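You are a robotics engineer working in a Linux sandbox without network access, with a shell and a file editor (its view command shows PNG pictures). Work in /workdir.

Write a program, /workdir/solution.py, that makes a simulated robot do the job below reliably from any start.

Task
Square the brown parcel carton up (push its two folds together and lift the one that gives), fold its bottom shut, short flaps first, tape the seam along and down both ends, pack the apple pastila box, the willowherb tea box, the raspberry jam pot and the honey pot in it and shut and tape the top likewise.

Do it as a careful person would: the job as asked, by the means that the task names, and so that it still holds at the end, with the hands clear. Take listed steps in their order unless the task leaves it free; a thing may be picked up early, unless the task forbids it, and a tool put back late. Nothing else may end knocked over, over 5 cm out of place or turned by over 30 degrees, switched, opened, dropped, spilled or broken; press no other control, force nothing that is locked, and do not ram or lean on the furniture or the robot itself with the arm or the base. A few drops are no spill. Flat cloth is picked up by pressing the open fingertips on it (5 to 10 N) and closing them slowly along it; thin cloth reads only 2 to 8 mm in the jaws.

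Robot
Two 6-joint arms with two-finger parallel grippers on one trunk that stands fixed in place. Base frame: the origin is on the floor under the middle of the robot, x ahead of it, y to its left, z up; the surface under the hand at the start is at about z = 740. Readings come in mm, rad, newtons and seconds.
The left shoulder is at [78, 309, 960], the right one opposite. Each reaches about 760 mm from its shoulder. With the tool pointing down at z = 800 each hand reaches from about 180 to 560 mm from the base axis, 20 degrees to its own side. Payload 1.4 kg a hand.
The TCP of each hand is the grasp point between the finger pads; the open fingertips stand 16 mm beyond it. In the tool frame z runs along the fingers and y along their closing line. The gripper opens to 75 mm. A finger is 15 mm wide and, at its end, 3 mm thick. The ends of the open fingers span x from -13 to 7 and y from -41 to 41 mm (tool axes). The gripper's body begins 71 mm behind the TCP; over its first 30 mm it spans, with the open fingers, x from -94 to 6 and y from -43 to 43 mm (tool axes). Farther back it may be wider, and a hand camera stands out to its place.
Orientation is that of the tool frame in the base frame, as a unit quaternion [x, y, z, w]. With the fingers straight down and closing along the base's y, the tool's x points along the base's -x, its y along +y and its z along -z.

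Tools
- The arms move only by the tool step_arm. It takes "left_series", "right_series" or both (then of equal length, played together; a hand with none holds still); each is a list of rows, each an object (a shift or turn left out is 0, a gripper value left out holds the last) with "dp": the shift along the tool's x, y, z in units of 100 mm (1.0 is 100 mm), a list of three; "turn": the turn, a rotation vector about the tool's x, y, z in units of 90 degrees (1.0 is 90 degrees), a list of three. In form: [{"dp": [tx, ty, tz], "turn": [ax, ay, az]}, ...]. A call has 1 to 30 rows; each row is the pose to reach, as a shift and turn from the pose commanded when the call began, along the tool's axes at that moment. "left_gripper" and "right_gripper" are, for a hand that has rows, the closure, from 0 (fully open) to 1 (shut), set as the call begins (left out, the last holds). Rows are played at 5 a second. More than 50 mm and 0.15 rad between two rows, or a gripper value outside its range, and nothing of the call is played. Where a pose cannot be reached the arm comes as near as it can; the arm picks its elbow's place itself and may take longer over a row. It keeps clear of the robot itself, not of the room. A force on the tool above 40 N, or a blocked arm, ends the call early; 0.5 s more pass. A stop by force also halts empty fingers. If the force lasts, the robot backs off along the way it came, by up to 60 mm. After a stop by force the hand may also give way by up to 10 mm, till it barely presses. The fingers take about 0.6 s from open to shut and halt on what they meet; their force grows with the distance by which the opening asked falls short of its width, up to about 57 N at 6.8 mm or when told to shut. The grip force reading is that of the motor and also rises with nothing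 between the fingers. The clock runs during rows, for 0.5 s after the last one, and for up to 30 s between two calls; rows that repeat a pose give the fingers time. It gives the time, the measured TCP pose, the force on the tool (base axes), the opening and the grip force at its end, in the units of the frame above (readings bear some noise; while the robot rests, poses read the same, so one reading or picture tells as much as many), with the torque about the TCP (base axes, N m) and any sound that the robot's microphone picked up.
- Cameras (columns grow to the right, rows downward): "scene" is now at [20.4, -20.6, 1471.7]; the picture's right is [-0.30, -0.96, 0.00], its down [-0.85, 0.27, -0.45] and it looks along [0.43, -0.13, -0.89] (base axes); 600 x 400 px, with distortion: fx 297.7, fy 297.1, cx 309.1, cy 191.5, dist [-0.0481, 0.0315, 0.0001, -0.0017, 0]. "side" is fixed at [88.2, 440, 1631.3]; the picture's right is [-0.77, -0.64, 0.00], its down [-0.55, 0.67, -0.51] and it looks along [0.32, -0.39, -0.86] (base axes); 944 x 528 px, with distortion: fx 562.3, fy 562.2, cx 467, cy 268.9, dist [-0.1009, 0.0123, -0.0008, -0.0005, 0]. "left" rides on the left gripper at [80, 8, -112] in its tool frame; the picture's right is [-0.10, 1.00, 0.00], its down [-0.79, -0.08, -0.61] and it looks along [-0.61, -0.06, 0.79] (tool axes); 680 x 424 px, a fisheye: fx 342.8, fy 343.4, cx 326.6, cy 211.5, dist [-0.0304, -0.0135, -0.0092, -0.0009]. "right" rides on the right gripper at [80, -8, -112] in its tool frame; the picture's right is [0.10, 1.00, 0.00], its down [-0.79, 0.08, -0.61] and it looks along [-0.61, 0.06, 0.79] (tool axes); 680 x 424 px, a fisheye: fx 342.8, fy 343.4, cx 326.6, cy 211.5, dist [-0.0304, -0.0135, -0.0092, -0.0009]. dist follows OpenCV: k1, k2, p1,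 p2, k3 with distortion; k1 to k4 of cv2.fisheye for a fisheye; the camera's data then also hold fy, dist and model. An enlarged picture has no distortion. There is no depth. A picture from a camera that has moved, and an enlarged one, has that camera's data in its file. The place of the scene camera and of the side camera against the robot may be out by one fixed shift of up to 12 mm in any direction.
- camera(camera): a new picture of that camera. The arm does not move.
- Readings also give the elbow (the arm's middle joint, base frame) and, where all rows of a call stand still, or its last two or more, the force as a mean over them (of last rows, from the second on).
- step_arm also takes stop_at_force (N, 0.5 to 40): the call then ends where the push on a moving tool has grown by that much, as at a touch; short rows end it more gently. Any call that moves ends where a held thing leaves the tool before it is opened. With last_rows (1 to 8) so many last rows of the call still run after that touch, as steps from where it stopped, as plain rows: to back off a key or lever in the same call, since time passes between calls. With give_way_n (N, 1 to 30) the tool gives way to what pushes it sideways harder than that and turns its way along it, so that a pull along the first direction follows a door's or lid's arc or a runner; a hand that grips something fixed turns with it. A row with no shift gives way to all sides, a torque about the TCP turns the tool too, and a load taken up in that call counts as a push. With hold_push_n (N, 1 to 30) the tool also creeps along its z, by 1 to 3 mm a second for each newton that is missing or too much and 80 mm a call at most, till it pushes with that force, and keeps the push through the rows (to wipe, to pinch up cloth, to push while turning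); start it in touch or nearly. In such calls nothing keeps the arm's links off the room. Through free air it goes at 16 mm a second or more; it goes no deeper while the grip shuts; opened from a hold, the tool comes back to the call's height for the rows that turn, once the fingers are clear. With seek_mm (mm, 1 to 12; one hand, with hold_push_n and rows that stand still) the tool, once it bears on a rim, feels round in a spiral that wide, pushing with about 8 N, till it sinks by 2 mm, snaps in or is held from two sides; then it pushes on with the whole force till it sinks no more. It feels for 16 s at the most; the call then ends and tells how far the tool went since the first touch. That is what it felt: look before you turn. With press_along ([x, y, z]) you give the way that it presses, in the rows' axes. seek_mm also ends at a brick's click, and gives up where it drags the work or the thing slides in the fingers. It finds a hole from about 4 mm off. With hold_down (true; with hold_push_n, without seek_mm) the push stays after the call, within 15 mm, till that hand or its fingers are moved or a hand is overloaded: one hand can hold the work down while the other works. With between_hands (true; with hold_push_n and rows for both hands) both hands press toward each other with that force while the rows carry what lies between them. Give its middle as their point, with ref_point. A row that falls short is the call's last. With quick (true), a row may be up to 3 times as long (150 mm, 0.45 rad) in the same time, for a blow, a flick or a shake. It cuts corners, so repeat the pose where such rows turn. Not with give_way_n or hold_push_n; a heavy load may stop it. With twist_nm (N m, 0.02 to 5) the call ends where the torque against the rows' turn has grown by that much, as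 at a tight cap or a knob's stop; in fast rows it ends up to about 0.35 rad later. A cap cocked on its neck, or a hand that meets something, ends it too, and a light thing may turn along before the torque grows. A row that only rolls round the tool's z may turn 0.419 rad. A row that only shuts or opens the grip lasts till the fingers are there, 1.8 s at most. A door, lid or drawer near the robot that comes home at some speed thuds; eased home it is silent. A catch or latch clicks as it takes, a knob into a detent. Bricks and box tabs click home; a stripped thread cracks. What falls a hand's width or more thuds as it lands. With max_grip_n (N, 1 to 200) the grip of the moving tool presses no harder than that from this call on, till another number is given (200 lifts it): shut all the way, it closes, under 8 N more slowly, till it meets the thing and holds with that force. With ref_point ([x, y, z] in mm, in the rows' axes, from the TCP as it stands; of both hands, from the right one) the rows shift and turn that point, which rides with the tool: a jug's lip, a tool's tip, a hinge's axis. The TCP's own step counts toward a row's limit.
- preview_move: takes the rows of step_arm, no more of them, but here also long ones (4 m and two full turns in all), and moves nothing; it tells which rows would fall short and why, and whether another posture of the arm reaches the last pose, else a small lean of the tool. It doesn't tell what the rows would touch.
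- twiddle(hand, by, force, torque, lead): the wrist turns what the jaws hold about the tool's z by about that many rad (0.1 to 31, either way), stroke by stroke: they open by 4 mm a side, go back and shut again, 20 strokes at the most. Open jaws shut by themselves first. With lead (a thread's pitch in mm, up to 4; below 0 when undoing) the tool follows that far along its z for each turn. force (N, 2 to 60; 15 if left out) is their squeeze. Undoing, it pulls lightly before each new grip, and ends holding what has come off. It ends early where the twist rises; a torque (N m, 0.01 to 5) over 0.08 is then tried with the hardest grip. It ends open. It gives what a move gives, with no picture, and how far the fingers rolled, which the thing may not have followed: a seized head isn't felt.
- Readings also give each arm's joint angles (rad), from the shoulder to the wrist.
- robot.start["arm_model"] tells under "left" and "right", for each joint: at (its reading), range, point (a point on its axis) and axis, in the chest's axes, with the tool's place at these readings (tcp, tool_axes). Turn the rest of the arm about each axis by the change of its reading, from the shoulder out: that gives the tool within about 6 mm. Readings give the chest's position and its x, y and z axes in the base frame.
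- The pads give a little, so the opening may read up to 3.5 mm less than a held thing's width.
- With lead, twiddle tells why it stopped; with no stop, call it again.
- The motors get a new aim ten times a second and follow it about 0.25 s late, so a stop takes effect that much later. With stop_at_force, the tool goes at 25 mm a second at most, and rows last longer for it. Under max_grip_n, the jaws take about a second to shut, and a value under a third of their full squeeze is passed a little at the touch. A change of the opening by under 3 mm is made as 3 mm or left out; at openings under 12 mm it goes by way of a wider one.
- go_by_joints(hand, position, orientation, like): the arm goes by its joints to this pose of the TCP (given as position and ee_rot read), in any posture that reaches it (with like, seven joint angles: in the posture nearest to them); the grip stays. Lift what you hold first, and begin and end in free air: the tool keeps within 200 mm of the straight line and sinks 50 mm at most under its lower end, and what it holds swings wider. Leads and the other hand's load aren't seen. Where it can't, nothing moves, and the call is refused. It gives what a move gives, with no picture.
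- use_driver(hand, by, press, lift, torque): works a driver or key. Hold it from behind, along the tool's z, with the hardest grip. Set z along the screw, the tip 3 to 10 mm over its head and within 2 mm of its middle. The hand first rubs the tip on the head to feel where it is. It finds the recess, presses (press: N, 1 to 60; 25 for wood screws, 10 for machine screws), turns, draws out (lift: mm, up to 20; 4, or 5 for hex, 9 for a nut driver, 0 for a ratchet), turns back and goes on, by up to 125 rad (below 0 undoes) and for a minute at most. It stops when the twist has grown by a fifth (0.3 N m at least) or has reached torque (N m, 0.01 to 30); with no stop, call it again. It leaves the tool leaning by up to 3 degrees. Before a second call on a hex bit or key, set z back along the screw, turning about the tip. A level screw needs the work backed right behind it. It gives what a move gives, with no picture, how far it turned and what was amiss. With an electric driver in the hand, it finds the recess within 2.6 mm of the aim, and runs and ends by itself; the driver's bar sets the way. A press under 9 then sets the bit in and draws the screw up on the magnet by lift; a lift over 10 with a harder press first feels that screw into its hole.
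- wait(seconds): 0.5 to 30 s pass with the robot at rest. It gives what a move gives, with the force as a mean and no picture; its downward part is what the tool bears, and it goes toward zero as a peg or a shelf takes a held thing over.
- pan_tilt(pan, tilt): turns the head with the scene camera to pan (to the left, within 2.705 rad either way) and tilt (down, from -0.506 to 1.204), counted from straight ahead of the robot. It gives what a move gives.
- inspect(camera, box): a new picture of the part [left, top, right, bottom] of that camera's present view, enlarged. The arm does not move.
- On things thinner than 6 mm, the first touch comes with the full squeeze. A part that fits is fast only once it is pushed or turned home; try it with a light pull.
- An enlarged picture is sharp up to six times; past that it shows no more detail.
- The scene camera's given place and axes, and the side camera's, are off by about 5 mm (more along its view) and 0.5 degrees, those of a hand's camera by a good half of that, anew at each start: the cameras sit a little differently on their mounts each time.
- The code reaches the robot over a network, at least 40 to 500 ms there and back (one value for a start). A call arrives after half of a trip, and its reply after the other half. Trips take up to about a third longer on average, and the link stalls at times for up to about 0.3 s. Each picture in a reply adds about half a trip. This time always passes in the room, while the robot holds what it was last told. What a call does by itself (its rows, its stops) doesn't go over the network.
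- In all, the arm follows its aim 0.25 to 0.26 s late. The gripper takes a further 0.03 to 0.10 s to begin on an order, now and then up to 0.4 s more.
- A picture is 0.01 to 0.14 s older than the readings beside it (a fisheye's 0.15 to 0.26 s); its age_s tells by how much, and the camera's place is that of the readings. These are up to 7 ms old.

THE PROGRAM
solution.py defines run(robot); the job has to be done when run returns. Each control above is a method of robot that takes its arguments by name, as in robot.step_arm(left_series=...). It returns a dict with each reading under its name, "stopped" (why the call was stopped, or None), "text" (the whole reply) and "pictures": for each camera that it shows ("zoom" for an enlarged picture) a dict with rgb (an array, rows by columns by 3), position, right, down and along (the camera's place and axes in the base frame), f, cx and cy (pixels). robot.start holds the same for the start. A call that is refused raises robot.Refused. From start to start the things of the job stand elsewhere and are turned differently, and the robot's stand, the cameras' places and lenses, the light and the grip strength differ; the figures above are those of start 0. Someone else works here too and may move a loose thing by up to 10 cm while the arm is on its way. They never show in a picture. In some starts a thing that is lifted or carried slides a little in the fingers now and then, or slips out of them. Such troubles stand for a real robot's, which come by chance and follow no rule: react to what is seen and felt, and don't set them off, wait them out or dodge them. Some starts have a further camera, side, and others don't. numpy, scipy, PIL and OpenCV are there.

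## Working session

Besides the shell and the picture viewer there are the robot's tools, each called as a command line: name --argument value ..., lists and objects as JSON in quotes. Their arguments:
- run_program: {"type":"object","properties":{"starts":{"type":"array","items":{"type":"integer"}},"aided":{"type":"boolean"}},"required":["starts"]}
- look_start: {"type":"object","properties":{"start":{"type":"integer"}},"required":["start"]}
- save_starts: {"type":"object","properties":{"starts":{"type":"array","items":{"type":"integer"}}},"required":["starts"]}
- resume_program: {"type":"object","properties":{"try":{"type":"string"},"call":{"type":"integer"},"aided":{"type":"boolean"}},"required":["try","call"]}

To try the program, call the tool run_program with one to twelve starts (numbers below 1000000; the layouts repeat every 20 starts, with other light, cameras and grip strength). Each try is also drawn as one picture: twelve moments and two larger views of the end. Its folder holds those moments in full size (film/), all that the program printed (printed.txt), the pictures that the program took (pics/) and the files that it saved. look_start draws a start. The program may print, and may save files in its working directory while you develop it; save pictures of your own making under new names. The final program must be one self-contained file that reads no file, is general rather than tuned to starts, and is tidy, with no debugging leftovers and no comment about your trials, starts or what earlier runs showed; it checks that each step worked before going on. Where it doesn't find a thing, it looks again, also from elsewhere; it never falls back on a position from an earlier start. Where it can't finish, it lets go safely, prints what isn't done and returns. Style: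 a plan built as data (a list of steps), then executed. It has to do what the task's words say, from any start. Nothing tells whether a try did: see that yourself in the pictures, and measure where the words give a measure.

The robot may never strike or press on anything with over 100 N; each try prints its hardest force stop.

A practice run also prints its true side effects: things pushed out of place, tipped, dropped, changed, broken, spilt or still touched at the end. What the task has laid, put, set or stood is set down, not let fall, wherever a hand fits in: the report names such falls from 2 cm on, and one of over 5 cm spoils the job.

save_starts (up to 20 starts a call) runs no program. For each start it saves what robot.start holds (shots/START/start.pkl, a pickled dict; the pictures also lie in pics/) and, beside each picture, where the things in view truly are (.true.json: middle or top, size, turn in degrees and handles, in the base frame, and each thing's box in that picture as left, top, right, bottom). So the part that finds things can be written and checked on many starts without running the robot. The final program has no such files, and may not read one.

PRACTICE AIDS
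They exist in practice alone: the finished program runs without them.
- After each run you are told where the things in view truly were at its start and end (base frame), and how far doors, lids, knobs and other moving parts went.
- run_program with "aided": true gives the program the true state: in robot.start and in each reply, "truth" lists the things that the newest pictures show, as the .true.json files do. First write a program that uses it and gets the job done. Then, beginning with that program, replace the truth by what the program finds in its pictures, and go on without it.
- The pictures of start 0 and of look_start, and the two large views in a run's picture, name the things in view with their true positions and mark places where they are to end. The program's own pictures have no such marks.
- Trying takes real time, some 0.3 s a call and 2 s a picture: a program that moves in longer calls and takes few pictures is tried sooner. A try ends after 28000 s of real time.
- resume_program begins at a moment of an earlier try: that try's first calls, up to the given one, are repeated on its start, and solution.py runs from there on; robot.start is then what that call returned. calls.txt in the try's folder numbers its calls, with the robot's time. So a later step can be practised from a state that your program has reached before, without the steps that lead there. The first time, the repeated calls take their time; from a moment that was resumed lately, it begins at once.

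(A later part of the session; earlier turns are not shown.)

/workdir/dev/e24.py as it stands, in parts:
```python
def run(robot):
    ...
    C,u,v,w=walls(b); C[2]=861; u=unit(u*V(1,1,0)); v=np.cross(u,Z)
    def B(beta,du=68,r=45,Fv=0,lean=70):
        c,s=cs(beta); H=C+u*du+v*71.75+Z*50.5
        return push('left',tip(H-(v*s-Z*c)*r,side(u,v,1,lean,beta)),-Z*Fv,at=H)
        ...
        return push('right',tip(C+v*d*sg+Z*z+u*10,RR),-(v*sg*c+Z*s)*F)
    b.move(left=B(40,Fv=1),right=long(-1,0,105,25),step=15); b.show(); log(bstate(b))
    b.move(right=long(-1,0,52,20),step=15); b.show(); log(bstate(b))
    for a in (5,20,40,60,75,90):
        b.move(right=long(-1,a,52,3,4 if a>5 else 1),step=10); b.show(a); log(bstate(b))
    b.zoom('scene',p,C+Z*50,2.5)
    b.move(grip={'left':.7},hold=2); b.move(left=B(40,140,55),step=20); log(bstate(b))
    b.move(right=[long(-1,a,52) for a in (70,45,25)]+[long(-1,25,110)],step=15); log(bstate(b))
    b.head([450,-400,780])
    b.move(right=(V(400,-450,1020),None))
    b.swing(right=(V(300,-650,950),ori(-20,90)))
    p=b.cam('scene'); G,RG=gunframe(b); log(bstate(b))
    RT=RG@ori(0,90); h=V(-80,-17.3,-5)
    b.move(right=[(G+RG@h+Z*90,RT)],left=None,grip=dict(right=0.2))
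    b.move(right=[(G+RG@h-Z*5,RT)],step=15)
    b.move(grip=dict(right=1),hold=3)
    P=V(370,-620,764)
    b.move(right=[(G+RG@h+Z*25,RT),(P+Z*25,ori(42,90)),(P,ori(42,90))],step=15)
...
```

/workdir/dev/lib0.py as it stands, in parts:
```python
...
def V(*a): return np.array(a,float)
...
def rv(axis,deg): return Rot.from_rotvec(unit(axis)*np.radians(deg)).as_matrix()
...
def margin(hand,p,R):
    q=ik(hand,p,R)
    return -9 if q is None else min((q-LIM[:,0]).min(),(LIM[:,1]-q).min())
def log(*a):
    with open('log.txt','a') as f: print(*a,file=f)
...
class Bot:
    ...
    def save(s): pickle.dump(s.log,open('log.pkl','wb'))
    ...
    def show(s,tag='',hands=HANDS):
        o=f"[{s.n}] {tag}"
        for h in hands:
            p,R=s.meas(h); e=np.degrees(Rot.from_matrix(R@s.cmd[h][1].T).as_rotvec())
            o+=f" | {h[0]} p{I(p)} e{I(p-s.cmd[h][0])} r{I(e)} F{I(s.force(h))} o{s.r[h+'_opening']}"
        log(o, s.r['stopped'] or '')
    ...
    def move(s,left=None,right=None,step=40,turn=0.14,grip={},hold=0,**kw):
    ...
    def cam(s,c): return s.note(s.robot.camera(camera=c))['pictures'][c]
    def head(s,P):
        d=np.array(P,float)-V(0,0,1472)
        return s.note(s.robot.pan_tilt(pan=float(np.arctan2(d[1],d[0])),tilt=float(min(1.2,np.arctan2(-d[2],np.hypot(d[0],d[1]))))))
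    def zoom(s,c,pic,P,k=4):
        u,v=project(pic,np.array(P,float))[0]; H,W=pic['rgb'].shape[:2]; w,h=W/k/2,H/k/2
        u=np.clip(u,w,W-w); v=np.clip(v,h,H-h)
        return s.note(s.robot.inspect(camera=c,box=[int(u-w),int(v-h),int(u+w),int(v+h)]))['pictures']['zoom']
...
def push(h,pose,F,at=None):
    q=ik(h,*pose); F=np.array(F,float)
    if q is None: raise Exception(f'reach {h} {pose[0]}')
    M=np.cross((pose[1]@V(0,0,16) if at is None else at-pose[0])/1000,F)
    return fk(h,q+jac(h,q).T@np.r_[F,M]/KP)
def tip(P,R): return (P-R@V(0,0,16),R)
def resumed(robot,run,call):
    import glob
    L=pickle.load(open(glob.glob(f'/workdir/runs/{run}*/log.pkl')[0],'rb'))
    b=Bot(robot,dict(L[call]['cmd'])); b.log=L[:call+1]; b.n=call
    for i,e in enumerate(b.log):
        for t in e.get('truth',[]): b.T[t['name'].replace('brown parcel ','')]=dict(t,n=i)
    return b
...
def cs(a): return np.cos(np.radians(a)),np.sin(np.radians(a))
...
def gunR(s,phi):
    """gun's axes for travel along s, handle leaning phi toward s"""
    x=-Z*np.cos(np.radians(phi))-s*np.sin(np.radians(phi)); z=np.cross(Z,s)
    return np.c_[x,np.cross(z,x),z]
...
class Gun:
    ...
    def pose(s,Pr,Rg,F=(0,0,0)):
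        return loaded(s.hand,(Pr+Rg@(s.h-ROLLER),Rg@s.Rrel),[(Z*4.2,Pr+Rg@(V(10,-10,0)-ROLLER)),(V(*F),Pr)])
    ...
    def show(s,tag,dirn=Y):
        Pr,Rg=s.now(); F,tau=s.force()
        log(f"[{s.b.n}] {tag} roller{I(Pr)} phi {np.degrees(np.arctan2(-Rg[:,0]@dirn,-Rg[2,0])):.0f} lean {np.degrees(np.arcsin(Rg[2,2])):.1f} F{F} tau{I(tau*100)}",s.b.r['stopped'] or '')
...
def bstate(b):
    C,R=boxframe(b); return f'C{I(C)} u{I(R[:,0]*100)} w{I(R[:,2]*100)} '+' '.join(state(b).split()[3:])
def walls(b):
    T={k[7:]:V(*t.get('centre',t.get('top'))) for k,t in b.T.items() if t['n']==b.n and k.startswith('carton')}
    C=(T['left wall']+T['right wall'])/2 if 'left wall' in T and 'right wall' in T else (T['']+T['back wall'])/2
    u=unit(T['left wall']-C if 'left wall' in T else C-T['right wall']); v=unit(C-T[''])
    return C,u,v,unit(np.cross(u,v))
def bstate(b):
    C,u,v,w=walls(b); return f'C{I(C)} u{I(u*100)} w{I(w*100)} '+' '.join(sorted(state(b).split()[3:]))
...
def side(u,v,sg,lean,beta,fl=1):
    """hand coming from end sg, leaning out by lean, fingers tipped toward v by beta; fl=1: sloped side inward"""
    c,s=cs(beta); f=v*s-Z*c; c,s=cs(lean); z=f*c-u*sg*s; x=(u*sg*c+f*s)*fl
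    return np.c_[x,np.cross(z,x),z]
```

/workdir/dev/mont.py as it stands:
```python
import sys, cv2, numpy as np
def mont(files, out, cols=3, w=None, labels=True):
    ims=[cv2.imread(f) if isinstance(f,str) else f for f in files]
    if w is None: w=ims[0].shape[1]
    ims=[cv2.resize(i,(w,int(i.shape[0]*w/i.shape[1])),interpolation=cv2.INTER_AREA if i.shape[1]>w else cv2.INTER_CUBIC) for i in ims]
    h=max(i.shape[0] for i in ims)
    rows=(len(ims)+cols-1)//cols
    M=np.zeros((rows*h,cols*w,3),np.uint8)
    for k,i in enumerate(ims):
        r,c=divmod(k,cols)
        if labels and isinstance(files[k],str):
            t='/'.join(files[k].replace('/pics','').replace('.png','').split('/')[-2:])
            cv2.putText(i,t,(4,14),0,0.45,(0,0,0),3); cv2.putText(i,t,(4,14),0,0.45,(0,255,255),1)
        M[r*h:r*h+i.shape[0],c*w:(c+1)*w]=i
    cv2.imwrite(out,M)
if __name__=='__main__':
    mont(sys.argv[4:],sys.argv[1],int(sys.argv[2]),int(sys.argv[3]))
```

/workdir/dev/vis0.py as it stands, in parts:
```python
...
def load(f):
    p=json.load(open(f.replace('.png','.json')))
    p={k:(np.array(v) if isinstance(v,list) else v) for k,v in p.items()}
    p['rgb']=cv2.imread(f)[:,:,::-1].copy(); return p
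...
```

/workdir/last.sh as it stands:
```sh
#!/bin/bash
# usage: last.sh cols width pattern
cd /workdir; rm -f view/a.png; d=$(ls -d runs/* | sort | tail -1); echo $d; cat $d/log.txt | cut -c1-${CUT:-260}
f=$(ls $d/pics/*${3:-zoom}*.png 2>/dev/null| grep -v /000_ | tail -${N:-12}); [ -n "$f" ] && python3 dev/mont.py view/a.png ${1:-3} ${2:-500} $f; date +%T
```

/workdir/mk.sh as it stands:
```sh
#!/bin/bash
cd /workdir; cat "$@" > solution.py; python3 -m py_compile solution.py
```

```bash
cd /workdir && N=3 CUT=200 ./last.sh 2 600
```

```text
runs/037_start1
[97]  | l p(471,-116,949) e(5,-4,10) r(-1,-4,0) F(0,0,1) o2.5 | r p(326,-197,1028) e(0,-2,0) r(0,0,0) F(1,0,1) o0.0 
C(430,-200,862) u(-2,100,0) w(-1,-1,-100) bbf=42 btf=1 ftf=1 lbf=83 lw=87 rbf=88 rw=87
[98]  | l p(471,-115,949) e(5,-4,10) r(-1,-4,0) F(0,0,1) o2.5 | r p(331,-195,979) e(0,1,4) r(0,0,0) F(1,0,1) o0.0 
C(431,-200,862) u(-3,100,0) w(-1,-1,-100) bbf=42 btf=1 ftf=1 lbf=83 lw=87 rbf=88 rw=87
[99] 5 | l p(472,-115,949) e(6,-4,11) r(-1,-4,0) F(-1,-1,1) o2.5 | r p(348,-195,972) e(-8,1,-6) r(0,2,0) F(-3,0,-2) o0.0 
C(432,-199,862) u(-3,100,0) w(-1,-1,-100) bbf=42 btf=1 fbf=2 ftf=1 lbf=83 lw=87 rbf=88 rw=87
[100] 20 | l p(478,-110,949) e(12,1,11) r(-1,-4,2) F(1,-1,0) o2.5 | r p(362,-196,968) e(-17,5,-10) r(1,4,2) F(-5,0,0) o0.0 
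C(444,-194,861) u(-7,100,0) w(0,0,-100) bbf=42 btf=2 fbf=3 lbf=83 lw=87 rbf=88 rw=87
[101] 40 | l p(485,-105,949) e(19,6,10) r(-1,-4,4) F(3,-1,0) o2.7 | r p(373,-196,955) e(-16,6,-6) r(2,3,2) F(-6,1,0) o0.0 
C(455,-189,861) u(-11,99,0) w(0,0,-100) bbf=42 btf=2 fbf=4 lbf=83 lw=88 rbf=88 rw=88
[102] 60 | l p(488,-102,949) e(22,9,10) r(-1,-4,5) F(3,-1,0) o2.7 | r p(377,-195,938) e(-16,6,-2) r(2,3,2) F(-4,0,2) o0.0 
C(460,-186,861) u(-13,99,0) w(0,0,-100) bbf=43 btf=2 fbf=3 ftf=-1 lbf=83 lw=88 rbf=88 rw=88
[103] 75 | l p(490,-100,949) e(24,11,10) r(0,-4,5) F(4,1,0) o2.7 | r p(381,-194,929) e(-12,6,5) r(2,2,2) F(-5,-2,6) o0.0 
C(464,-184,861) u(-14,99,0) w(0,0,-100) bbf=43 fbf=2 ftf=-3 lbf=83 lw=87 rbf=88 rw=87
[104] 90 | l p(490,-100,949) e(24,11,10) r(-1,-4,5) F(2,0,0) o2.7 | r p(380,-195,907) e(-9,4,1) r(1,2,1) F(-4,0,3) o0.0 
C(463,-184,861) u(-14,99,0) w(0,0,-100) bbf=43 fbf=1 ftf=-1 lbf=83 lw=87 rbf=88 rw=87
C(464,-164,861) u(-43,90,0) w(0,0,-100) bbf=37 fbf=1 ftf=-1 lbf=82 lw=87 rbf=88 rw=87
C(473,-161,861) u(-42,91,0) w(0,0,-100) bbf=37 btf=1 fbf=1 ftf=-1 lbf=82 lw=87 rbf=88 rw=87
C(473,-161,861) u(-42,91,0) w(0,0,-100) bbf=37 btf=1 fbf=1 ftf=-1 lbf=82 lw=87 rbf=88
red tape gun[[417.0, -552.0, 769.0], 41.0, 0, [740.0, 798.0], [[357.0, -626.0, 769.0]]]
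[122] shut | r p(396,-597,762) e(3,-2,4) r(-1,-1,0) F(0,0,1) o21.9 
red tape gun[[418.0, -553.0, 769.0], 41.0, 1, [740.0, 799.0], [[359.0, -628.0, 769.0]]] 57.7
h [-45.  -19.   -6.6]
[124] turned | l p(446,-98,1004) e(1,2,3) r(-1,-1,0) F(-1,1,-1) o75.0 | r p(493,-548,1051) e(2,-1,-29) r(6,5,0) F(2,-2,-3) o21.9 
[125] 35 | l p(449,-101,972) e(4,0,11) r(-1,-1,0) F(1,-1,1) o75.0 
C(473,-161,861) u(-42,91,0) w(0,0,-100) bbf=37 fbf=1 ftf=-1 lbf=82 lw=87 rbf=88 rw=87
[126] 20 | l p(453,-98,954) e(23,-14,44) r(-5,-7,0) F(1,-1,5) o75.0 
C(470,-162,861) u(-43,90,0) w(0,0,-100) bbf=40 lbf=82 lw=87 rbf=88 rw=87
[127] 8 | l p(456,-95,941) e(39,-26,68) r(-8,-12,0) F(0,1,9) o75.0 
C(470,-162,861) u(-43,90,0) w(0,0,-100) bbf=46 btf=-1 lbf=84 lw=87 rbf=88 rw=87
[128] 0 | l p(456,-95,931) e(51,-38,83) r(-12,-15,-1) F(0,0,12) o75.0 
C(472,-162,861) u(-43,90,0) w(0,0,-100) bbf=61 lbf=86 lw=87 rbf=89 rw=87
[129] near roller(538,-297,858) phi -0 lean 0.1 F[-1.  -0.9  0.9] tau(32,-143,107,1,10,-5) 
red tape gun[[561.0, -343.0, 996.0], 145.0, 89, [840.0, 1153.0], [[557.0, -330.0, 1090.0]]]
09:48:54
```

View /workdir/view/a.png

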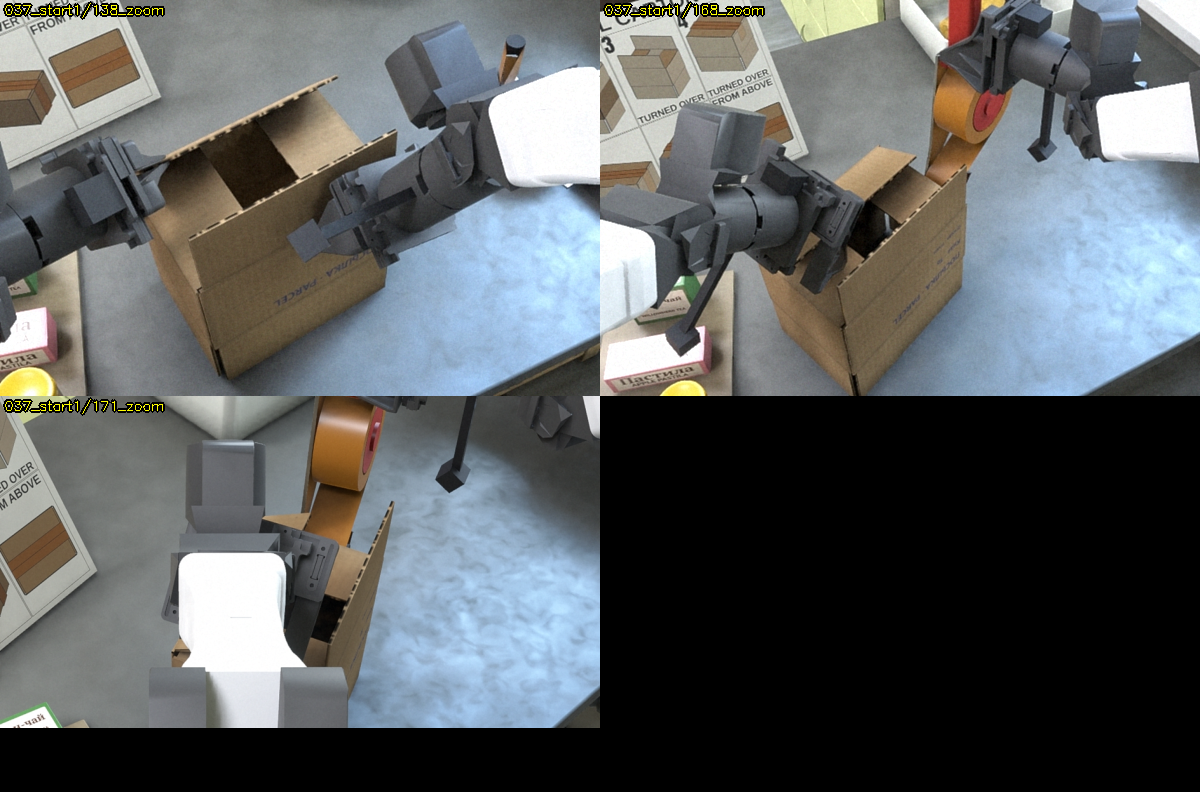

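```bash
cd /workdir && cat > /tmp/q.py <<'E'
exec(open('dev/lib0.py').read())
for zc in (861,791):
 for yaw in (0,-10):
  C=V(440,-206,zc); u=rv(Z,yaw)@Y; v=rv(Z,yaw)@X
  for h,sg,sv,fl in (('right',-1,-1,1),('right',-1,-1,-1),('left',1,-1,1),('left',1,1,1),('right',-1,1,-1),('right',-1,1,1)):
   o=f'{zc} {yaw} {h} sv{sv} fl{fl}: '
   for lean in (55,70,80):
    o+=f' | {lean}:'
    for beta in (0,30,60,80):
        c,s=cs(beta*sv); H=C+u*68*sg+v*71.75*sv+Z*50.5
        o+=' %5.2f'%margin(h,*tip(H-(v*s-Z*c)*45,side(u,v,sg,lean,beta*sv,fl)))
   print(o)
E
python3 /tmp/q.py
```

```text
861 0 right sv-1 fl1:  | 55: -0.02 -0.50 -9.00 -9.00 | 70: -0.40 -0.59 -0.99 -9.00 | 80: -0.73 -0.70 -0.91 -1.04
861 0 right sv-1 fl-1:  | 55:  0.07 -0.32 -0.70 -0.94 | 70: -0.13 -0.36 -0.59 -0.73 | 80: -0.32 -0.43 -0.55 -0.63
861 0 left sv-1 fl1:  | 55:  0.92  0.57 -9.00 -9.00 | 70:  0.77  0.50  0.28  0.18 | 80:  0.69  0.52  0.40  0.35
861 0 left sv1 fl1:  | 55: -9.00  1.09  0.87  0.44 | 70:  0.61  0.83  0.73  0.38 | 80:  0.52  0.66  0.61  0.37
861 0 right sv1 fl-1:  | 55: -0.25  0.49  0.29  0.18 | 70: -9.00 -0.06  0.15  0.01 | 80: -9.00 -0.70 -0.72 -0.92
861 0 right sv1 fl1:  | 55: -0.33  0.01  0.02  0.24 | 70: -9.00 -0.54 -1.01 -0.46 | 80: -9.00 -1.05 -0.50 -0.55
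861 -10 right sv-1 fl1:  | 55:  0.25 -0.25 -0.79 -9.00 | 70: -0.10 -0.33 -0.68 -0.89 | 80: -0.53 -0.46 -0.67 -0.78
861 -10 right sv-1 fl-1:  | 55:  0.31 -0.11 -0.49 -0.71 | 70:  0.15 -0.13 -0.39 -0.55 | 80: -0.06 -0.21 -0.36 -0.46
861 -10 left sv-1 fl1:  | 55:  0.76 -9.00 -9.00 -9.00 | 70:  0.56  0.35 -9.00 -9.00 | 80:  0.45  0.31  0.20  0.16
861 -10 left sv1 fl1:  | 55: -9.00  0.91  0.79  0.48 | 70: -9.00  0.63  0.76  0.47 | 80:  0.35  0.46  0.54  0.47
861 -10 right sv1 fl-1:  | 55:  0.13  0.50  0.38  0.32 | 70: -0.05  0.27  0.14  0.07 | 80: -0.36 -0.12 -0.07 -0.41
861 -10 right sv1 fl1:  | 55:  0.07  0.33  0.36  0.18 | 70: -0.13 -0.07 -0.10  0.10 | 80: -0.51 -0.75 -0.78 -0.22
791 0 right sv-1 fl1:  | 55: -0.02 -0.26 -9.00 -9.00 | 70: -0.40 -0.38 -0.83 -9.00 | 80: -0.73 -0.52 -0.78 -9.00
791 0 right sv-1 fl-1:  | 55:  0.30 -0.12 -0.56 -0.87 | 70:  0.07 -0.19 -0.46 -0.63 | 80: -0.16 -0.28 -0.42 -0.52
791 0 left sv-1 fl1:  | 55:  0.92  0.57 -9.00 -9.00 | 70:  0.77  0.50  0.28  0.18 | 80:  0.68  0.52  0.40  0.35
791 0 left sv1 fl1:  | 55:  0.72  1.09  0.69  0.25 | 70:  0.61  0.83  0.52  0.20 | 80:  0.52  0.66  0.42  0.20
791 0 right sv1 fl-1:  | 55: -0.01  0.49  0.29  0.18 | 70: -0.38  0.12  0.15  0.04 | 80: -9.00 -9.00 -0.63 -9.00
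791 0 right sv1 fl1:  | 55: -0.01  0.01  0.02  0.17 | 70: -0.39 -0.54 -1.01 -0.46 | 80: -9.00 -1.05 -0.36 -0.42
791 -10 right sv-1 fl1:  | 55:  0.29 -0.02 -0.60 -9.00 | 70: -0.10 -0.11 -0.52 -0.80 | 80: -0.53 -0.26 -0.51 -0.68
791 -10 right sv-1 fl-1:  | 55:  0.57  0.11 -0.33 -0.59 | 70:  0.38  0.07 -0.24 -0.42 | 80:  0.13 -0.03 -0.21 -0.33
791 -10 left sv-1 fl1:  | 55:  0.76 -9.00 -9.00 -9.00 | 70:  0.56  0.35 -9.00 -9.00 | 80:  0.45  0.31  0.20  0.16
791 -10 left sv1 fl1:  | 55: -9.00  0.91  0.77  0.30 | 70:  0.47  0.63  0.66  0.30 | 80:  0.35  0.46  0.54  0.32
791 -10 right sv1 fl-1:  | 55:  0.34  0.50  0.38  0.16 | 70:  0.13  0.27  0.14  0.07 | 80: -0.22  0.03  0.08 -0.29
791 -10 right sv1 fl1:  | 55:  0.33  0.33  0.36 -0.20 | 70:  0.07 -0.07 -0.10  0.10 | 80: -0.34 -0.75 -0.78 -0.06
```

```bash
cd /workdir && python3 - <<'E'
s=open('dev/e24.py').read()
a=s.index("    def B(beta"); b=s.index("    b.head([450")
s=s[:a]+"""    def B(sv,beta,du=68,r=45,Fv=0,lean=72):
        c,s=cs(beta*sv); H=C+u*du+v*71.75*sv+Z*50.5
        return push('left',tip(H-(v*s-Z*c)*r,side(u,v,1,lean,beta*sv)),-Z*Fv,at=H)
    b.move(left=B(1,88,Fv=2),hold=3); log(bstate(b))
    b.move(left=[B(1,65,Fv=1),B(1,42)],step=15); b.show(); log(bstate(b))
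    b.move(grip={'left':.75},hold=2); b.move(left=B(1,42,135,55),step=20); log(bstate(b))
    b.move(left=B(-1,0,135,55),grip={'left':.3}); b.move(left=B(-1,0),step=15); b.move(grip={'left':1},hold=2); log(bstate(b))
    for a in (25,50,70,88):
        b.move(left=B(-1,a,Fv=1.5),step=10); b.show(a,['left']); log(bstate(b))
    b.zoom('scene',p,C+Z*50,2.5)
    b.move(left=[B(-1,65,Fv=1),B(-1,42)],step=15); log(bstate(b))
    b.move(grip={'left':.75},hold=2); b.move(left=B(-1,42,135,55),step=20); log(bstate(b))
    b.move(left=B(-1,20,135,135))
"""+s[b:]
open('dev/e24.py','w').write(s)
E
./mk.sh dev/lib0.py dev/e24.py; python3 dev/dry.py 1 036 95 2>&1 | tail -1 | cut -c1-250
```

```text
Exception: reach right [ 404.8 -376.3 1020.5] [-0.6  0.5  1.3  1.5  0.9  0.8]
```

```bash
cd /workdir && sed -i 's/    b.move(right=(V(400,-450,1020),None))/    b.swing(right=(V(400,-450,1020),ori(-10,65)))/' dev/e24.py; ./mk.sh dev/lib0.py dev/e24.py; python3 dev/dry.py 1 036 95 2>&1 | tail -1 | cut -c1-250
```

```text
Exception: reach right [ 423.7 -582.   874. ] [-0.7  0.7  1.3  1.1  1.6  2.2]
```

resume_program --try "036_start1" --call 95 --aided true

```text
start 1: the program ran to its end; ended at 272 s after 44 calls; force stops 0; side effects: parcel back bottom is still touched; parcel front bottom is still touched; parcel gun is still touched; picture: runs/038_start1/film.png
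truly, at the start (base frame, mm): brown parcel carton middle [449.0, -173.0, 742.0], turned -90.0 degrees; apple pastila box middle [503.0, 98.0, 765.0], turned -104.0 degrees; brown parcel carton inside top [404.0, -173.0, 813.0], turned -90.0 degrees; willowherb tea box middle [584.0, 79.0, 783.0], turned -104.0 degrees; raspberry jam pot middle [428.0, 162.0, 785.0], turned -104.0 degrees; honey pot middle [407.0, 76.0, 785.0], turned -104.0 degrees; brown parcel carton left bottom flap middle [366.0, -143.0, 748.0], turned to 0.0 degrees (shut 90.0, open 0.0); brown parcel carton front bottom flap middle [362.0, -173.0, 742.0], turned to 0.0 degrees (shut 90.0, open 0.0); brown parcel carton left wall middle [449.0, -143.0, 748.0], turned to 2.0 degrees (shut 90.0, open 0.0); brown parcel carton back bottom flap middle [362.0, -313.0, 751.0], turned to 0.0 degrees (shut 90.0, open 0.0); brown parcel carton back wall middle [448.0, -313.0, 751.0], turned to 178.0 degrees (shut 90.0, open 0.0); brown parcel carton left top flap middle [531.0, -143.0, 748.0], turned to 0.0 degrees (shut 90.0, open 0.0); brown parcel carton front top flap middle [535.0, -174.0, 742.0], turned to 0.0 degrees (shut 90.0, open 0.0); brown parcel carton back top flap middle [535.0, -313.0, 751.0], turned to 0.0 degrees (shut 90.0, open 0.0); parcel goods board middle [495.0, 100.0, 744.0], turned -104.0 degrees
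truly, at the end (base frame, mm): brown parcel carton middle [349.0, -203.0, 861.0], turned -90.0 degrees; apple pastila box middle [503.0, 98.0, 765.0], turned -104.0 degrees; brown parcel carton inside top [421.0, -202.0, 906.0], turned -90.0 degrees; willowherb tea box middle [584.0, 79.0, 783.0], turned -104.0 degrees; raspberry jam pot middle [428.0, 162.0, 785.0], turned -104.0 degrees; honey pot middle [407.0, 76.0, 785.0], turned -104.0 degrees; brown parcel carton left bottom flap middle [421.0, -136.0, 909.0], turned to 89.0 degrees (shut 90.0, open 0.0); red tape gun middle [427.0, -402.0, 1000.0], turned 127.0 degrees; brown parcel carton front bottom flap middle [384.0, -203.0, 918.0], turned to 80.4 degrees (shut 90.0, open 0.0); brown parcel carton back bottom flap middle [458.0, -202.0, 919.0], turned to 79.4 degrees (shut 90.0, open 0.0); brown parcel carton left wall middle [421.0, -100.0, 861.0], turned to 89.9 degrees (shut 90.0, open 0.0); brown parcel carton back wall middle [493.0, -202.0, 861.0], turned to 90.1 degrees (shut 90.0, open 0.0); brown parcel carton right bottom flap middle [421.0, -269.0, 909.0], turned to 89.0 degrees (shut 90.0, open 0.0); brown parcel carton left top flap middle [421.0, -101.0, 779.0], turned to 0.0 degrees (shut 90.0, open 0.0); brown parcel carton right wall middle [422.0, -304.0, 861.0], turned to 89.9 degrees (shut 90.0, open 0.0); brown parcel carton front top flap middle [349.0, -203.0, 775.0], turned to 0.4 degrees (shut 90.0, open 0.0)
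truly, parts that move: brown parcel carton left bottom flap turns from 90 (shut) to 0 (open) degrees: 0 at the start, 0 to 89.2 on the way, 89 at the end; brown parcel carton front bottom flap turns from 90 (shut) to 0 (open) degrees: 0 at the start, -0.4 to 82.5 on the way, 80.4 at the end; brown parcel carton left wall turns from 90 (shut) to 0 (open) degrees: 2 at the start, 2 to 90 on the way, 89.9 at the end; brown parcel carton back bottom flap turns from 90 (shut) to 0 (open) degrees: 0 at the start, 0 to 81.4 on the way, 79.4 at the end; brown parcel carton back wall turns from 90 (shut) to 0 (open) degrees: 178 at the start, 90 to 178 on the way, 90.1 at the end; brown parcel carton left top flap turns from 90 (shut) to 0 (open) degrees: 0 at the start, 0 to 0 on the way, 0 at the end; brown parcel carton front top flap turns from 90 (shut) to 0 (open) degrees: 0 at the start, -3.3 to 1.3 on the way, 0.4 at the end; brown parcel carton back top flap turns from 90 (shut) to 0 (open) degrees: 0 at the start, -0.8 to 1.7 on the way, 1.5 at the end
```

```bash
cd /workdir && N=3 CUT=200 ./last.sh 2 600
```

```text
runs/038_start1
C(426,-200,870) u(1,100,-4) w(7,-4,-100) bbf=81 btf=1 ftf=-3 lbf=89 lw=87 rbf=89 rw=87
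[98]  | l p(468,-115,948) e(0,-2,-1) r(0,-2,0) F(-1,0,0) o2.5 | r p(417,-191,1013) e(0,1,-9) r(0,1,0) F(0,0,0) o0.0 
C(427,-201,864) u(0,100,-2) w(-1,-2,-100) bbf=44 btf=2 ftf=1 lbf=84 lw=87 rbf=88 rw=87
C(427,-200,861) u(-1,100,0) w(0,0,-100) bbf=41 btf=1 ftf=1 lbf=83 lw=87 rbf=88 rw=87
C(425,-200,862) u(-2,100,0) w(1,0,-100) bbf=41 btf=1 ftf=1 lbf=83 lw=87 rbf=88 rw=87
[104] 25 | l p(385,-116,964) e(7,-3,17) r(-2,-5,0) F(-3,2,1) o2.7 
C(430,-205,866) u(-3,100,-1) w(-5,-2,-100) bbf=36 btf=1 fbf=18 ftf=1 lbf=84 lw=89 rbf=87 rw=89
[105] 50 | l p(400,-118,950) e(3,-4,15) r(-2,-5,0) F(-2,0,2) o2.7 
C(426,-205,865) u(-1,100,-2) w(-3,-2,-100) bbf=34 btf=1 fbf=43 ftf=1 lbf=86 lw=90 rbf=86 rw=90
[106] 70 | l p(406,-118,933) e(1,-4,12) r(-2,-4,0) F(-1,0,2) o2.7 
C(422,-204,864) u(-1,100,-2) w(-1,-2,-100) bbf=34 btf=-1 fbf=65 ftf=1 lbf=88 lw=90 rbf=88 rw=90
[107] 88 | l p(408,-118,918) e(2,-3,12) r(-2,-4,1) F(0,0,2) o2.7 
C(418,-202,865) u(-1,100,-2) w(-1,-2,-100) bbf=34 btf=-1 fbf=82 ftf=1 lbf=89 lw=90 rbf=89 rw=90
C(421,-202,862) u(-1,100,-1) w(0,-1,-100) bbf=34 btf=2 fbf=43 ftf=1 lbf=87 lw=89 rbf=86 rw=89
C(421,-202,861) u(-1,100,0) w(0,0,-100) bbf=34 btf=2 fbf=41 ftf=1 lbf=86 lw=89 rbf=86 rw=89
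C(421,-202,861) u(-1,100,0) w(0,0,-100) bbf=34 fbf=41 ftf=1 lbf=86 lw=89 rbf=86
red tape gun[[417.0, -553.0, 769.0], 41.0, 0, [740.0, 798.0], [[357.0, -627.0, 769.0]]]
[126] shut | r p(397,-598,765) e(4,-2,7) r(-1,0,0) F(0,1,2) o21.9 
red tape gun[[418.0, -555.0, 769.0], 41.0, 0, [740.0, 798.0], [[359.0, -629.0, 769.0]]] 58.0
h [-43.8 -18.9  -4. ]
[128] turned | l p(421,-134,1006) e(1,2,4) r(-1,0,0) F(-5,4,-3) o75.0 | r p(476,-556,1049) e(0,-3,-41) r(6,6,-1) F(2,-2,-4) o21.9 
[129] 35 | l p(424,-138,967) e(4,-2,6) r(-1,0,0) F(0,0,1) o75.0 
C(421,-202,861) u(-1,100,0) w(0,0,-100) bbf=41 btf=2 fbf=44 lbf=86 lw=90 rbf=86 rw=90
[130] 20 | l p(423,-136,949) e(12,-15,35) r(-6,-4,-1) F(-3,1,4) o75.0 
C(420,-202,862) u(0,100,0) w(1,0,-100) bbf=57 fbf=57 ftf=1 lbf=87 lw=90 rbf=87 rw=90
[131] 8 | l p(422,-136,938) e(20,-29,61) r(-10,-7,-1) F(1,0,11) o75.0 
C(422,-202,861) u(0,100,0) w(0,0,-100) bbf=70 fbf=69 lbf=88 lw=90 rbf=88 rw=90
[132] 0 | l p(422,-136,930) e(29,-41,78) r(-14,-9,-2) F(0,-2,13) o75.0 
C(422,-202,861) u(0,100,0) w(0,0,-100) bbf=79 fbf=80 lbf=89 lw=90 rbf=89 rw=90
[133] near roller(427,-353,863) phi -0 lean -0.5 F[-1.9 -0.6  1.1] tau(31,-128,122,10,11,-6) 
red tape gun[[428.0, -401.0, 1001.0], 125.0, 89, [846.0, 1157.0], [[429.0, -386.0, 1095.0]]]
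09:53:04
```

View /workdir/view/a.png

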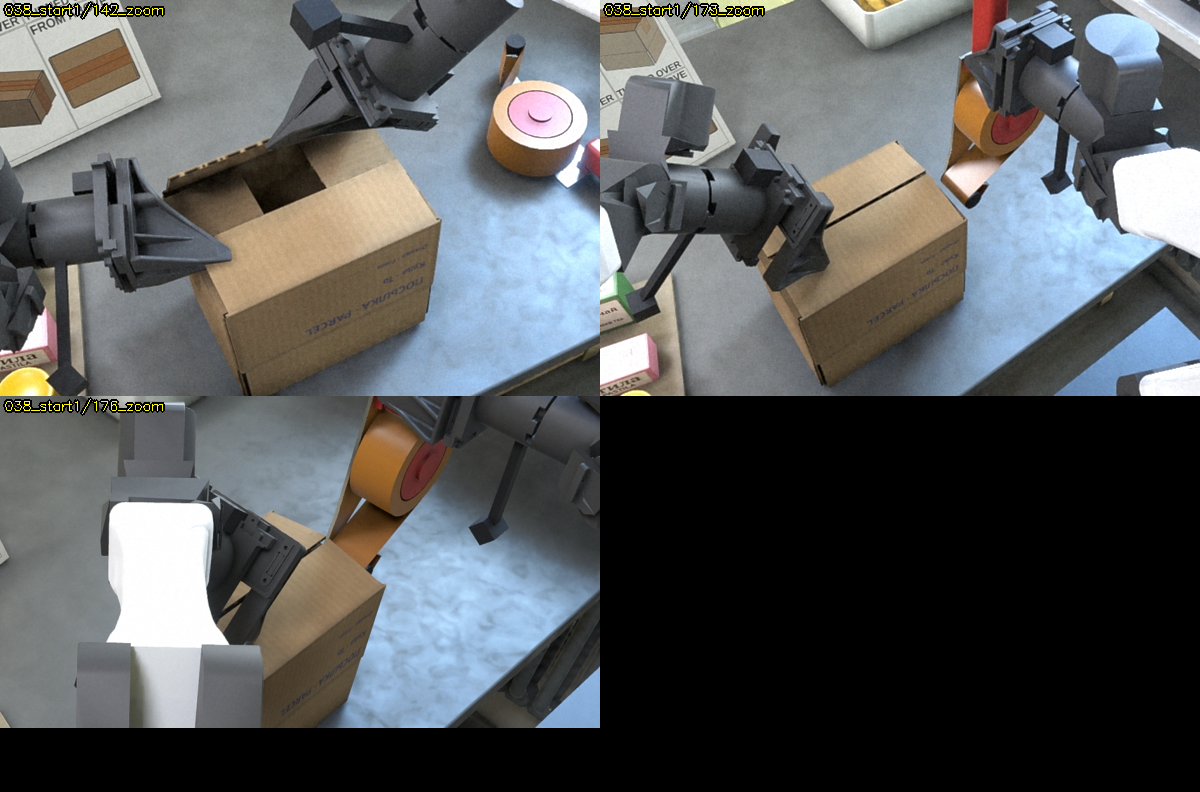

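```bash
cd /workdir
cat > dev/e25.py <<'E'
def run(robot):
    b=resumed(robot,'038',134); p=b.cam('scene')
    g=Gun(b,*pickle.load(open('/workdir/runs/038_start1/grasp.pkl','rb')))
    C,u,v,w=walls(b); T=C+Z*54; RL=side(u,v,1,45,0)
    def st(tag):
        g.show(tag,u); log('     ',bstate(b),[{k:v for k,v in t.items() if k!='box'} for n,t in b.T.items() if 'tape' in n and 'gun' not in n],b.r.get('sound',''))
    b.move(left=push('left',tip(T+u*55,RL),-Z*13),grip=dict(left=.5),hold=3); b.show(); log(bstate(b))
    R=gunR(u,0)
    b.move(right=g.pose(T-u*113-Z*55,R),step=10); st('touch')
    b.move(right=g.pose(T-u*116-Z*55,R,u*4),step=10,hold=3); st('press')
    b.zoom('scene',p,T-u*100,4)
    for z in (-35,-15,0):
        b.move(right=g.pose(T-u*116+Z*z,R,u*4),step=8); st(z)
    b.move(right=g.pose(T-u*112+Z*9,R,u*2.5-Z*2.5),step=8); st('edge')
    b.move(right=g.pose(T-u*103+Z*12,R,u*1-Z*4),step=8); st('top')
    b.zoom('scene',p,T-u*100,4)
    for d in (-80,-50):
        b.move(right=g.pose(T+u*d+Z*12,R,u*1-Z*4),step=8); st(d)
    b.zoom('scene',p,T-u*100,4); q=b.cam('right'); b.zoom('right',q,T-u*100,2.5); b.cam('scene'); st('end')
    b.save()
E
./mk.sh dev/lib0.py dev/e25.py; python3 dev/dry.py 1 038 134 2>&1 | tail -1 | cut -c1-250
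```

```text
dry ok
```

resume_program --try "038_start1" --call 134 --aided true

```text
start 1: the program ran to its end; ended at 286 s after 17 calls; force stops 0; side effects: parcel back bottom is still touched; parcel front bottom is still touched; parcel gun is still touched; picture: runs/039_start1/film.png
truly, at the start (base frame, mm): brown parcel carton middle [449.0, -173.0, 742.0], turned -90.0 degrees; apple pastila box middle [503.0, 98.0, 765.0], turned -104.0 degrees; brown parcel carton inside top [404.0, -173.0, 813.0], turned -90.0 degrees; willowherb tea box middle [584.0, 79.0, 783.0], turned -104.0 degrees; raspberry jam pot middle [428.0, 162.0, 785.0], turned -104.0 degrees; honey pot middle [407.0, 76.0, 785.0], turned -104.0 degrees; brown parcel carton left bottom flap middle [366.0, -143.0, 748.0], turned to 0.0 degrees (shut 90.0, open 0.0); brown parcel carton front bottom flap middle [362.0, -173.0, 742.0], turned to 0.0 degrees (shut 90.0, open 0.0); brown parcel carton left wall middle [449.0, -143.0, 748.0], turned to 2.0 degrees (shut 90.0, open 0.0); brown parcel carton back bottom flap middle [362.0, -313.0, 751.0], turned to 0.0 degrees (shut 90.0, open 0.0); brown parcel carton back wall middle [448.0, -313.0, 751.0], turned to 178.0 degrees (shut 90.0, open 0.0); brown parcel carton left top flap middle [531.0, -143.0, 748.0], turned to 0.0 degrees (shut 90.0, open 0.0); brown parcel carton front top flap middle [535.0, -174.0, 742.0], turned to 0.0 degrees (shut 90.0, open 0.0); brown parcel carton back top flap middle [535.0, -313.0, 751.0], turned to 0.0 degrees (shut 90.0, open 0.0); parcel goods board middle [495.0, 100.0, 744.0], turned -104.0 degrees
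truly, at the end (base frame, mm): brown parcel carton middle [344.0, -163.0, 861.0], turned -94.0 degrees; apple pastila box middle [503.0, 98.0, 765.0], turned -104.0 degrees; brown parcel carton inside top [416.0, -168.0, 906.0], turned -94.0 degrees; willowherb tea box middle [584.0, 79.0, 783.0], turned -104.0 degrees; raspberry jam pot middle [428.0, 162.0, 785.0], turned -104.0 degrees; honey pot middle [407.0, 76.0, 785.0], turned -104.0 degrees; brown parcel carton left bottom flap middle [420.0, -102.0, 908.0], turned to 90.0 degrees (shut 90.0, open 0.0); brown parcel carton back bottom flap middle [452.0, -170.0, 912.0], turned to 90.3 degrees (shut 90.0, open 0.0); brown parcel carton front bottom flap middle [380.0, -166.0, 912.0], turned to 90.3 degrees (shut 90.0, open 0.0); red tape gun middle [412.0, -322.0, 1031.0], turned -153.0 degrees; brown parcel carton left wall middle [423.0, -66.0, 861.0], turned to 89.9 degrees (shut 90.0, open 0.0); brown parcel carton right bottom flap middle [412.0, -234.0, 908.0], turned to 90.0 degrees (shut 90.0, open 0.0); brown parcel carton back wall middle [488.0, -172.0, 861.0], turned to 90.1 degrees (shut 90.0, open 0.0); brown parcel carton right wall middle [410.0, -270.0, 861.0], turned to 89.9 degrees (shut 90.0, open 0.0); brown parcel carton left top flap middle [423.0, -66.0, 779.0], turned to 0.0 degrees (shut 90.0, open 0.0); brown parcel carton back top flap middle [487.0, -172.0, 775.0], turned to 1.4 degrees (shut 90.0, open 0.0)
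truly, parts that move: brown parcel carton left bottom flap turns from 90 (shut) to 0 (open) degrees: 0 at the start, 0 to 90 on the way, 90 at the end; brown parcel carton front bottom flap turns from 90 (shut) to 0 (open) degrees: 0 at the start, -0.4 to 90.3 on the way, 90.3 at the end; brown parcel carton left wall turns from 90 (shut) to 0 (open) degrees: 2 at the start, 2 to 90 on the way, 89.9 at the end; brown parcel carton back bottom flap turns from 90 (shut) to 0 (open) degrees: 0 at the start, 0 to 90.3 on the way, 90.3 at the end; brown parcel carton back wall turns from 90 (shut) to 0 (open) degrees: 178 at the start, 90 to 178 on the way, 90.1 at the end; brown parcel carton left top flap turns from 90 (shut) to 0 (open) degrees: 0 at the start, 0 to 0 on the way, 0 at the end; brown parcel carton front top flap turns from 90 (shut) to 0 (open) degrees: 0 at the start, -3.3 to 1.3 on the way, 0.5 at the end; brown parcel carton back top flap turns from 90 (shut) to 0 (open) degrees: 0 at the start, -0.8 to 1.7 on the way, 1.4 at the end
```

```bash
cd /workdir && N=4 CUT=220 ./last.sh 2 520
```

```text
runs/039_start1
[136]  | l p(421,-134,923) e(29,-43,76) r(-14,-9,-1) F(0,1,13) o37.0 | r p(430,-385,1047) e(-1,1,-37) r(4,7,0) F(1,-1,-4) o21.9 
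C(422,-202,861) u(0,100,0) w(0,0,-100) bbf=90 fbf=90 lbf=90 lw=90 rbf=90 rw=90
[137] touch roller(428,-321,864) phi 0 lean -0.8 F[-3.4 -0.2  2.4] tau(62,-119,97,18,-7,2) 
      C(422,-202,861) u(0,100,0) w(0,0,-100) bbf=90 fbf=90 lbf=90 lw=90 rbf=90 rw=90 [] 
[138] press roller(427,-319,864) phi -0 lean -0.6 F[-3.3  3.5  2.4] tau(130,-82,122,36,-72,87) 
      C(422,-202,861) u(0,100,0) w(0,0,-100) bbf=90 fbf=90 lbf=90 lw=90 rbf=90 rw=90 [] 
   >> ['heard: rip']
[140] -35 roller(420,-318,871) phi -0 lean 0.7 F[-6.9  3.2  6.1] tau(127,-92,-120,42,-75,93) 
      C(422,-202,862) u(0,100,0) w(-1,0,-100) bbf=90 fbf=90 lbf=90 lw=90 rbf=90 rw=90 [] 
   >> ['heard: rip']
[141] -15 roller(419,-318,890) phi -0 lean 1.2 F[-5.9  3.3  5.5] tau(130,-106,-111,33,-74,92) 
      C(422,-202,862) u(0,100,0) w(-1,0,-100) bbf=90 fbf=90 lbf=90 lw=90 rbf=90 rw=90 [] 
[142] 0 roller(420,-318,905) phi -0 lean 1.2 F[-5.1  3.4  4.8] tau(128,-106,-91,31,-74,92) 
      C(422,-202,862) u(0,100,0) w(-1,0,-100) bbf=90 fbf=90 lbf=90 lw=90 rbf=90 rw=90 [] 
[143] edge roller(409,-319,900) phi -0 lean 3.8 F[-3.9  2.5  3.3] tau(154,-51,-84,42,-50,65) 
      C(421,-202,862) u(0,100,0) w(1,0,-100) bbf=90 fbf=90 lbf=90 lw=90 rbf=90 rw=90 [] 
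[144] top roller(401,-319,893) phi 1 lean 5.8 F[-3.6  2.1  3. ] tau(146,-62,-51,41,-36,57) 
      C(421,-202,861) u(0,100,0) w(0,0,-100) bbf=90 fbf=90 lbf=90 lw=90 rbf=90 rw=90 [] 
[146] -80 roller(398,-311,891) phi 3 lean 6.6 F[-2.3  3.8  2.1] tau(188,-64,-6,23,-67,85) 
      C(416,-196,862) u(5,100,0) w(1,-1,-100) bbf=90 fbf=90 lbf=90 lw=90 rbf=90 rw=90 [] 
[147] -50 roller(398,-281,890) phi 4 lean 6.7 F[-2.1  3.5  1.6] tau(179,-45,-10,16,-52,83) 
      C(416,-168,861) u(6,100,0) w(0,0,-100) bbf=90 btf=1 fbf=90 lbf=90 lw=90 rbf=90 rw=90 [] 
[151] end roller(398,-281,890) phi 4 lean 6.7 F[-2.1  3.5  1.6] tau(179,-45,-10,16,-52,83) 
      C(416,-168,861) u(6,100,0) w(0,0,-100) bbf=90 btf=1 fbf=90 lbf=90 lw=90 rbf=90 rw=90 [] 
09:57:31
```

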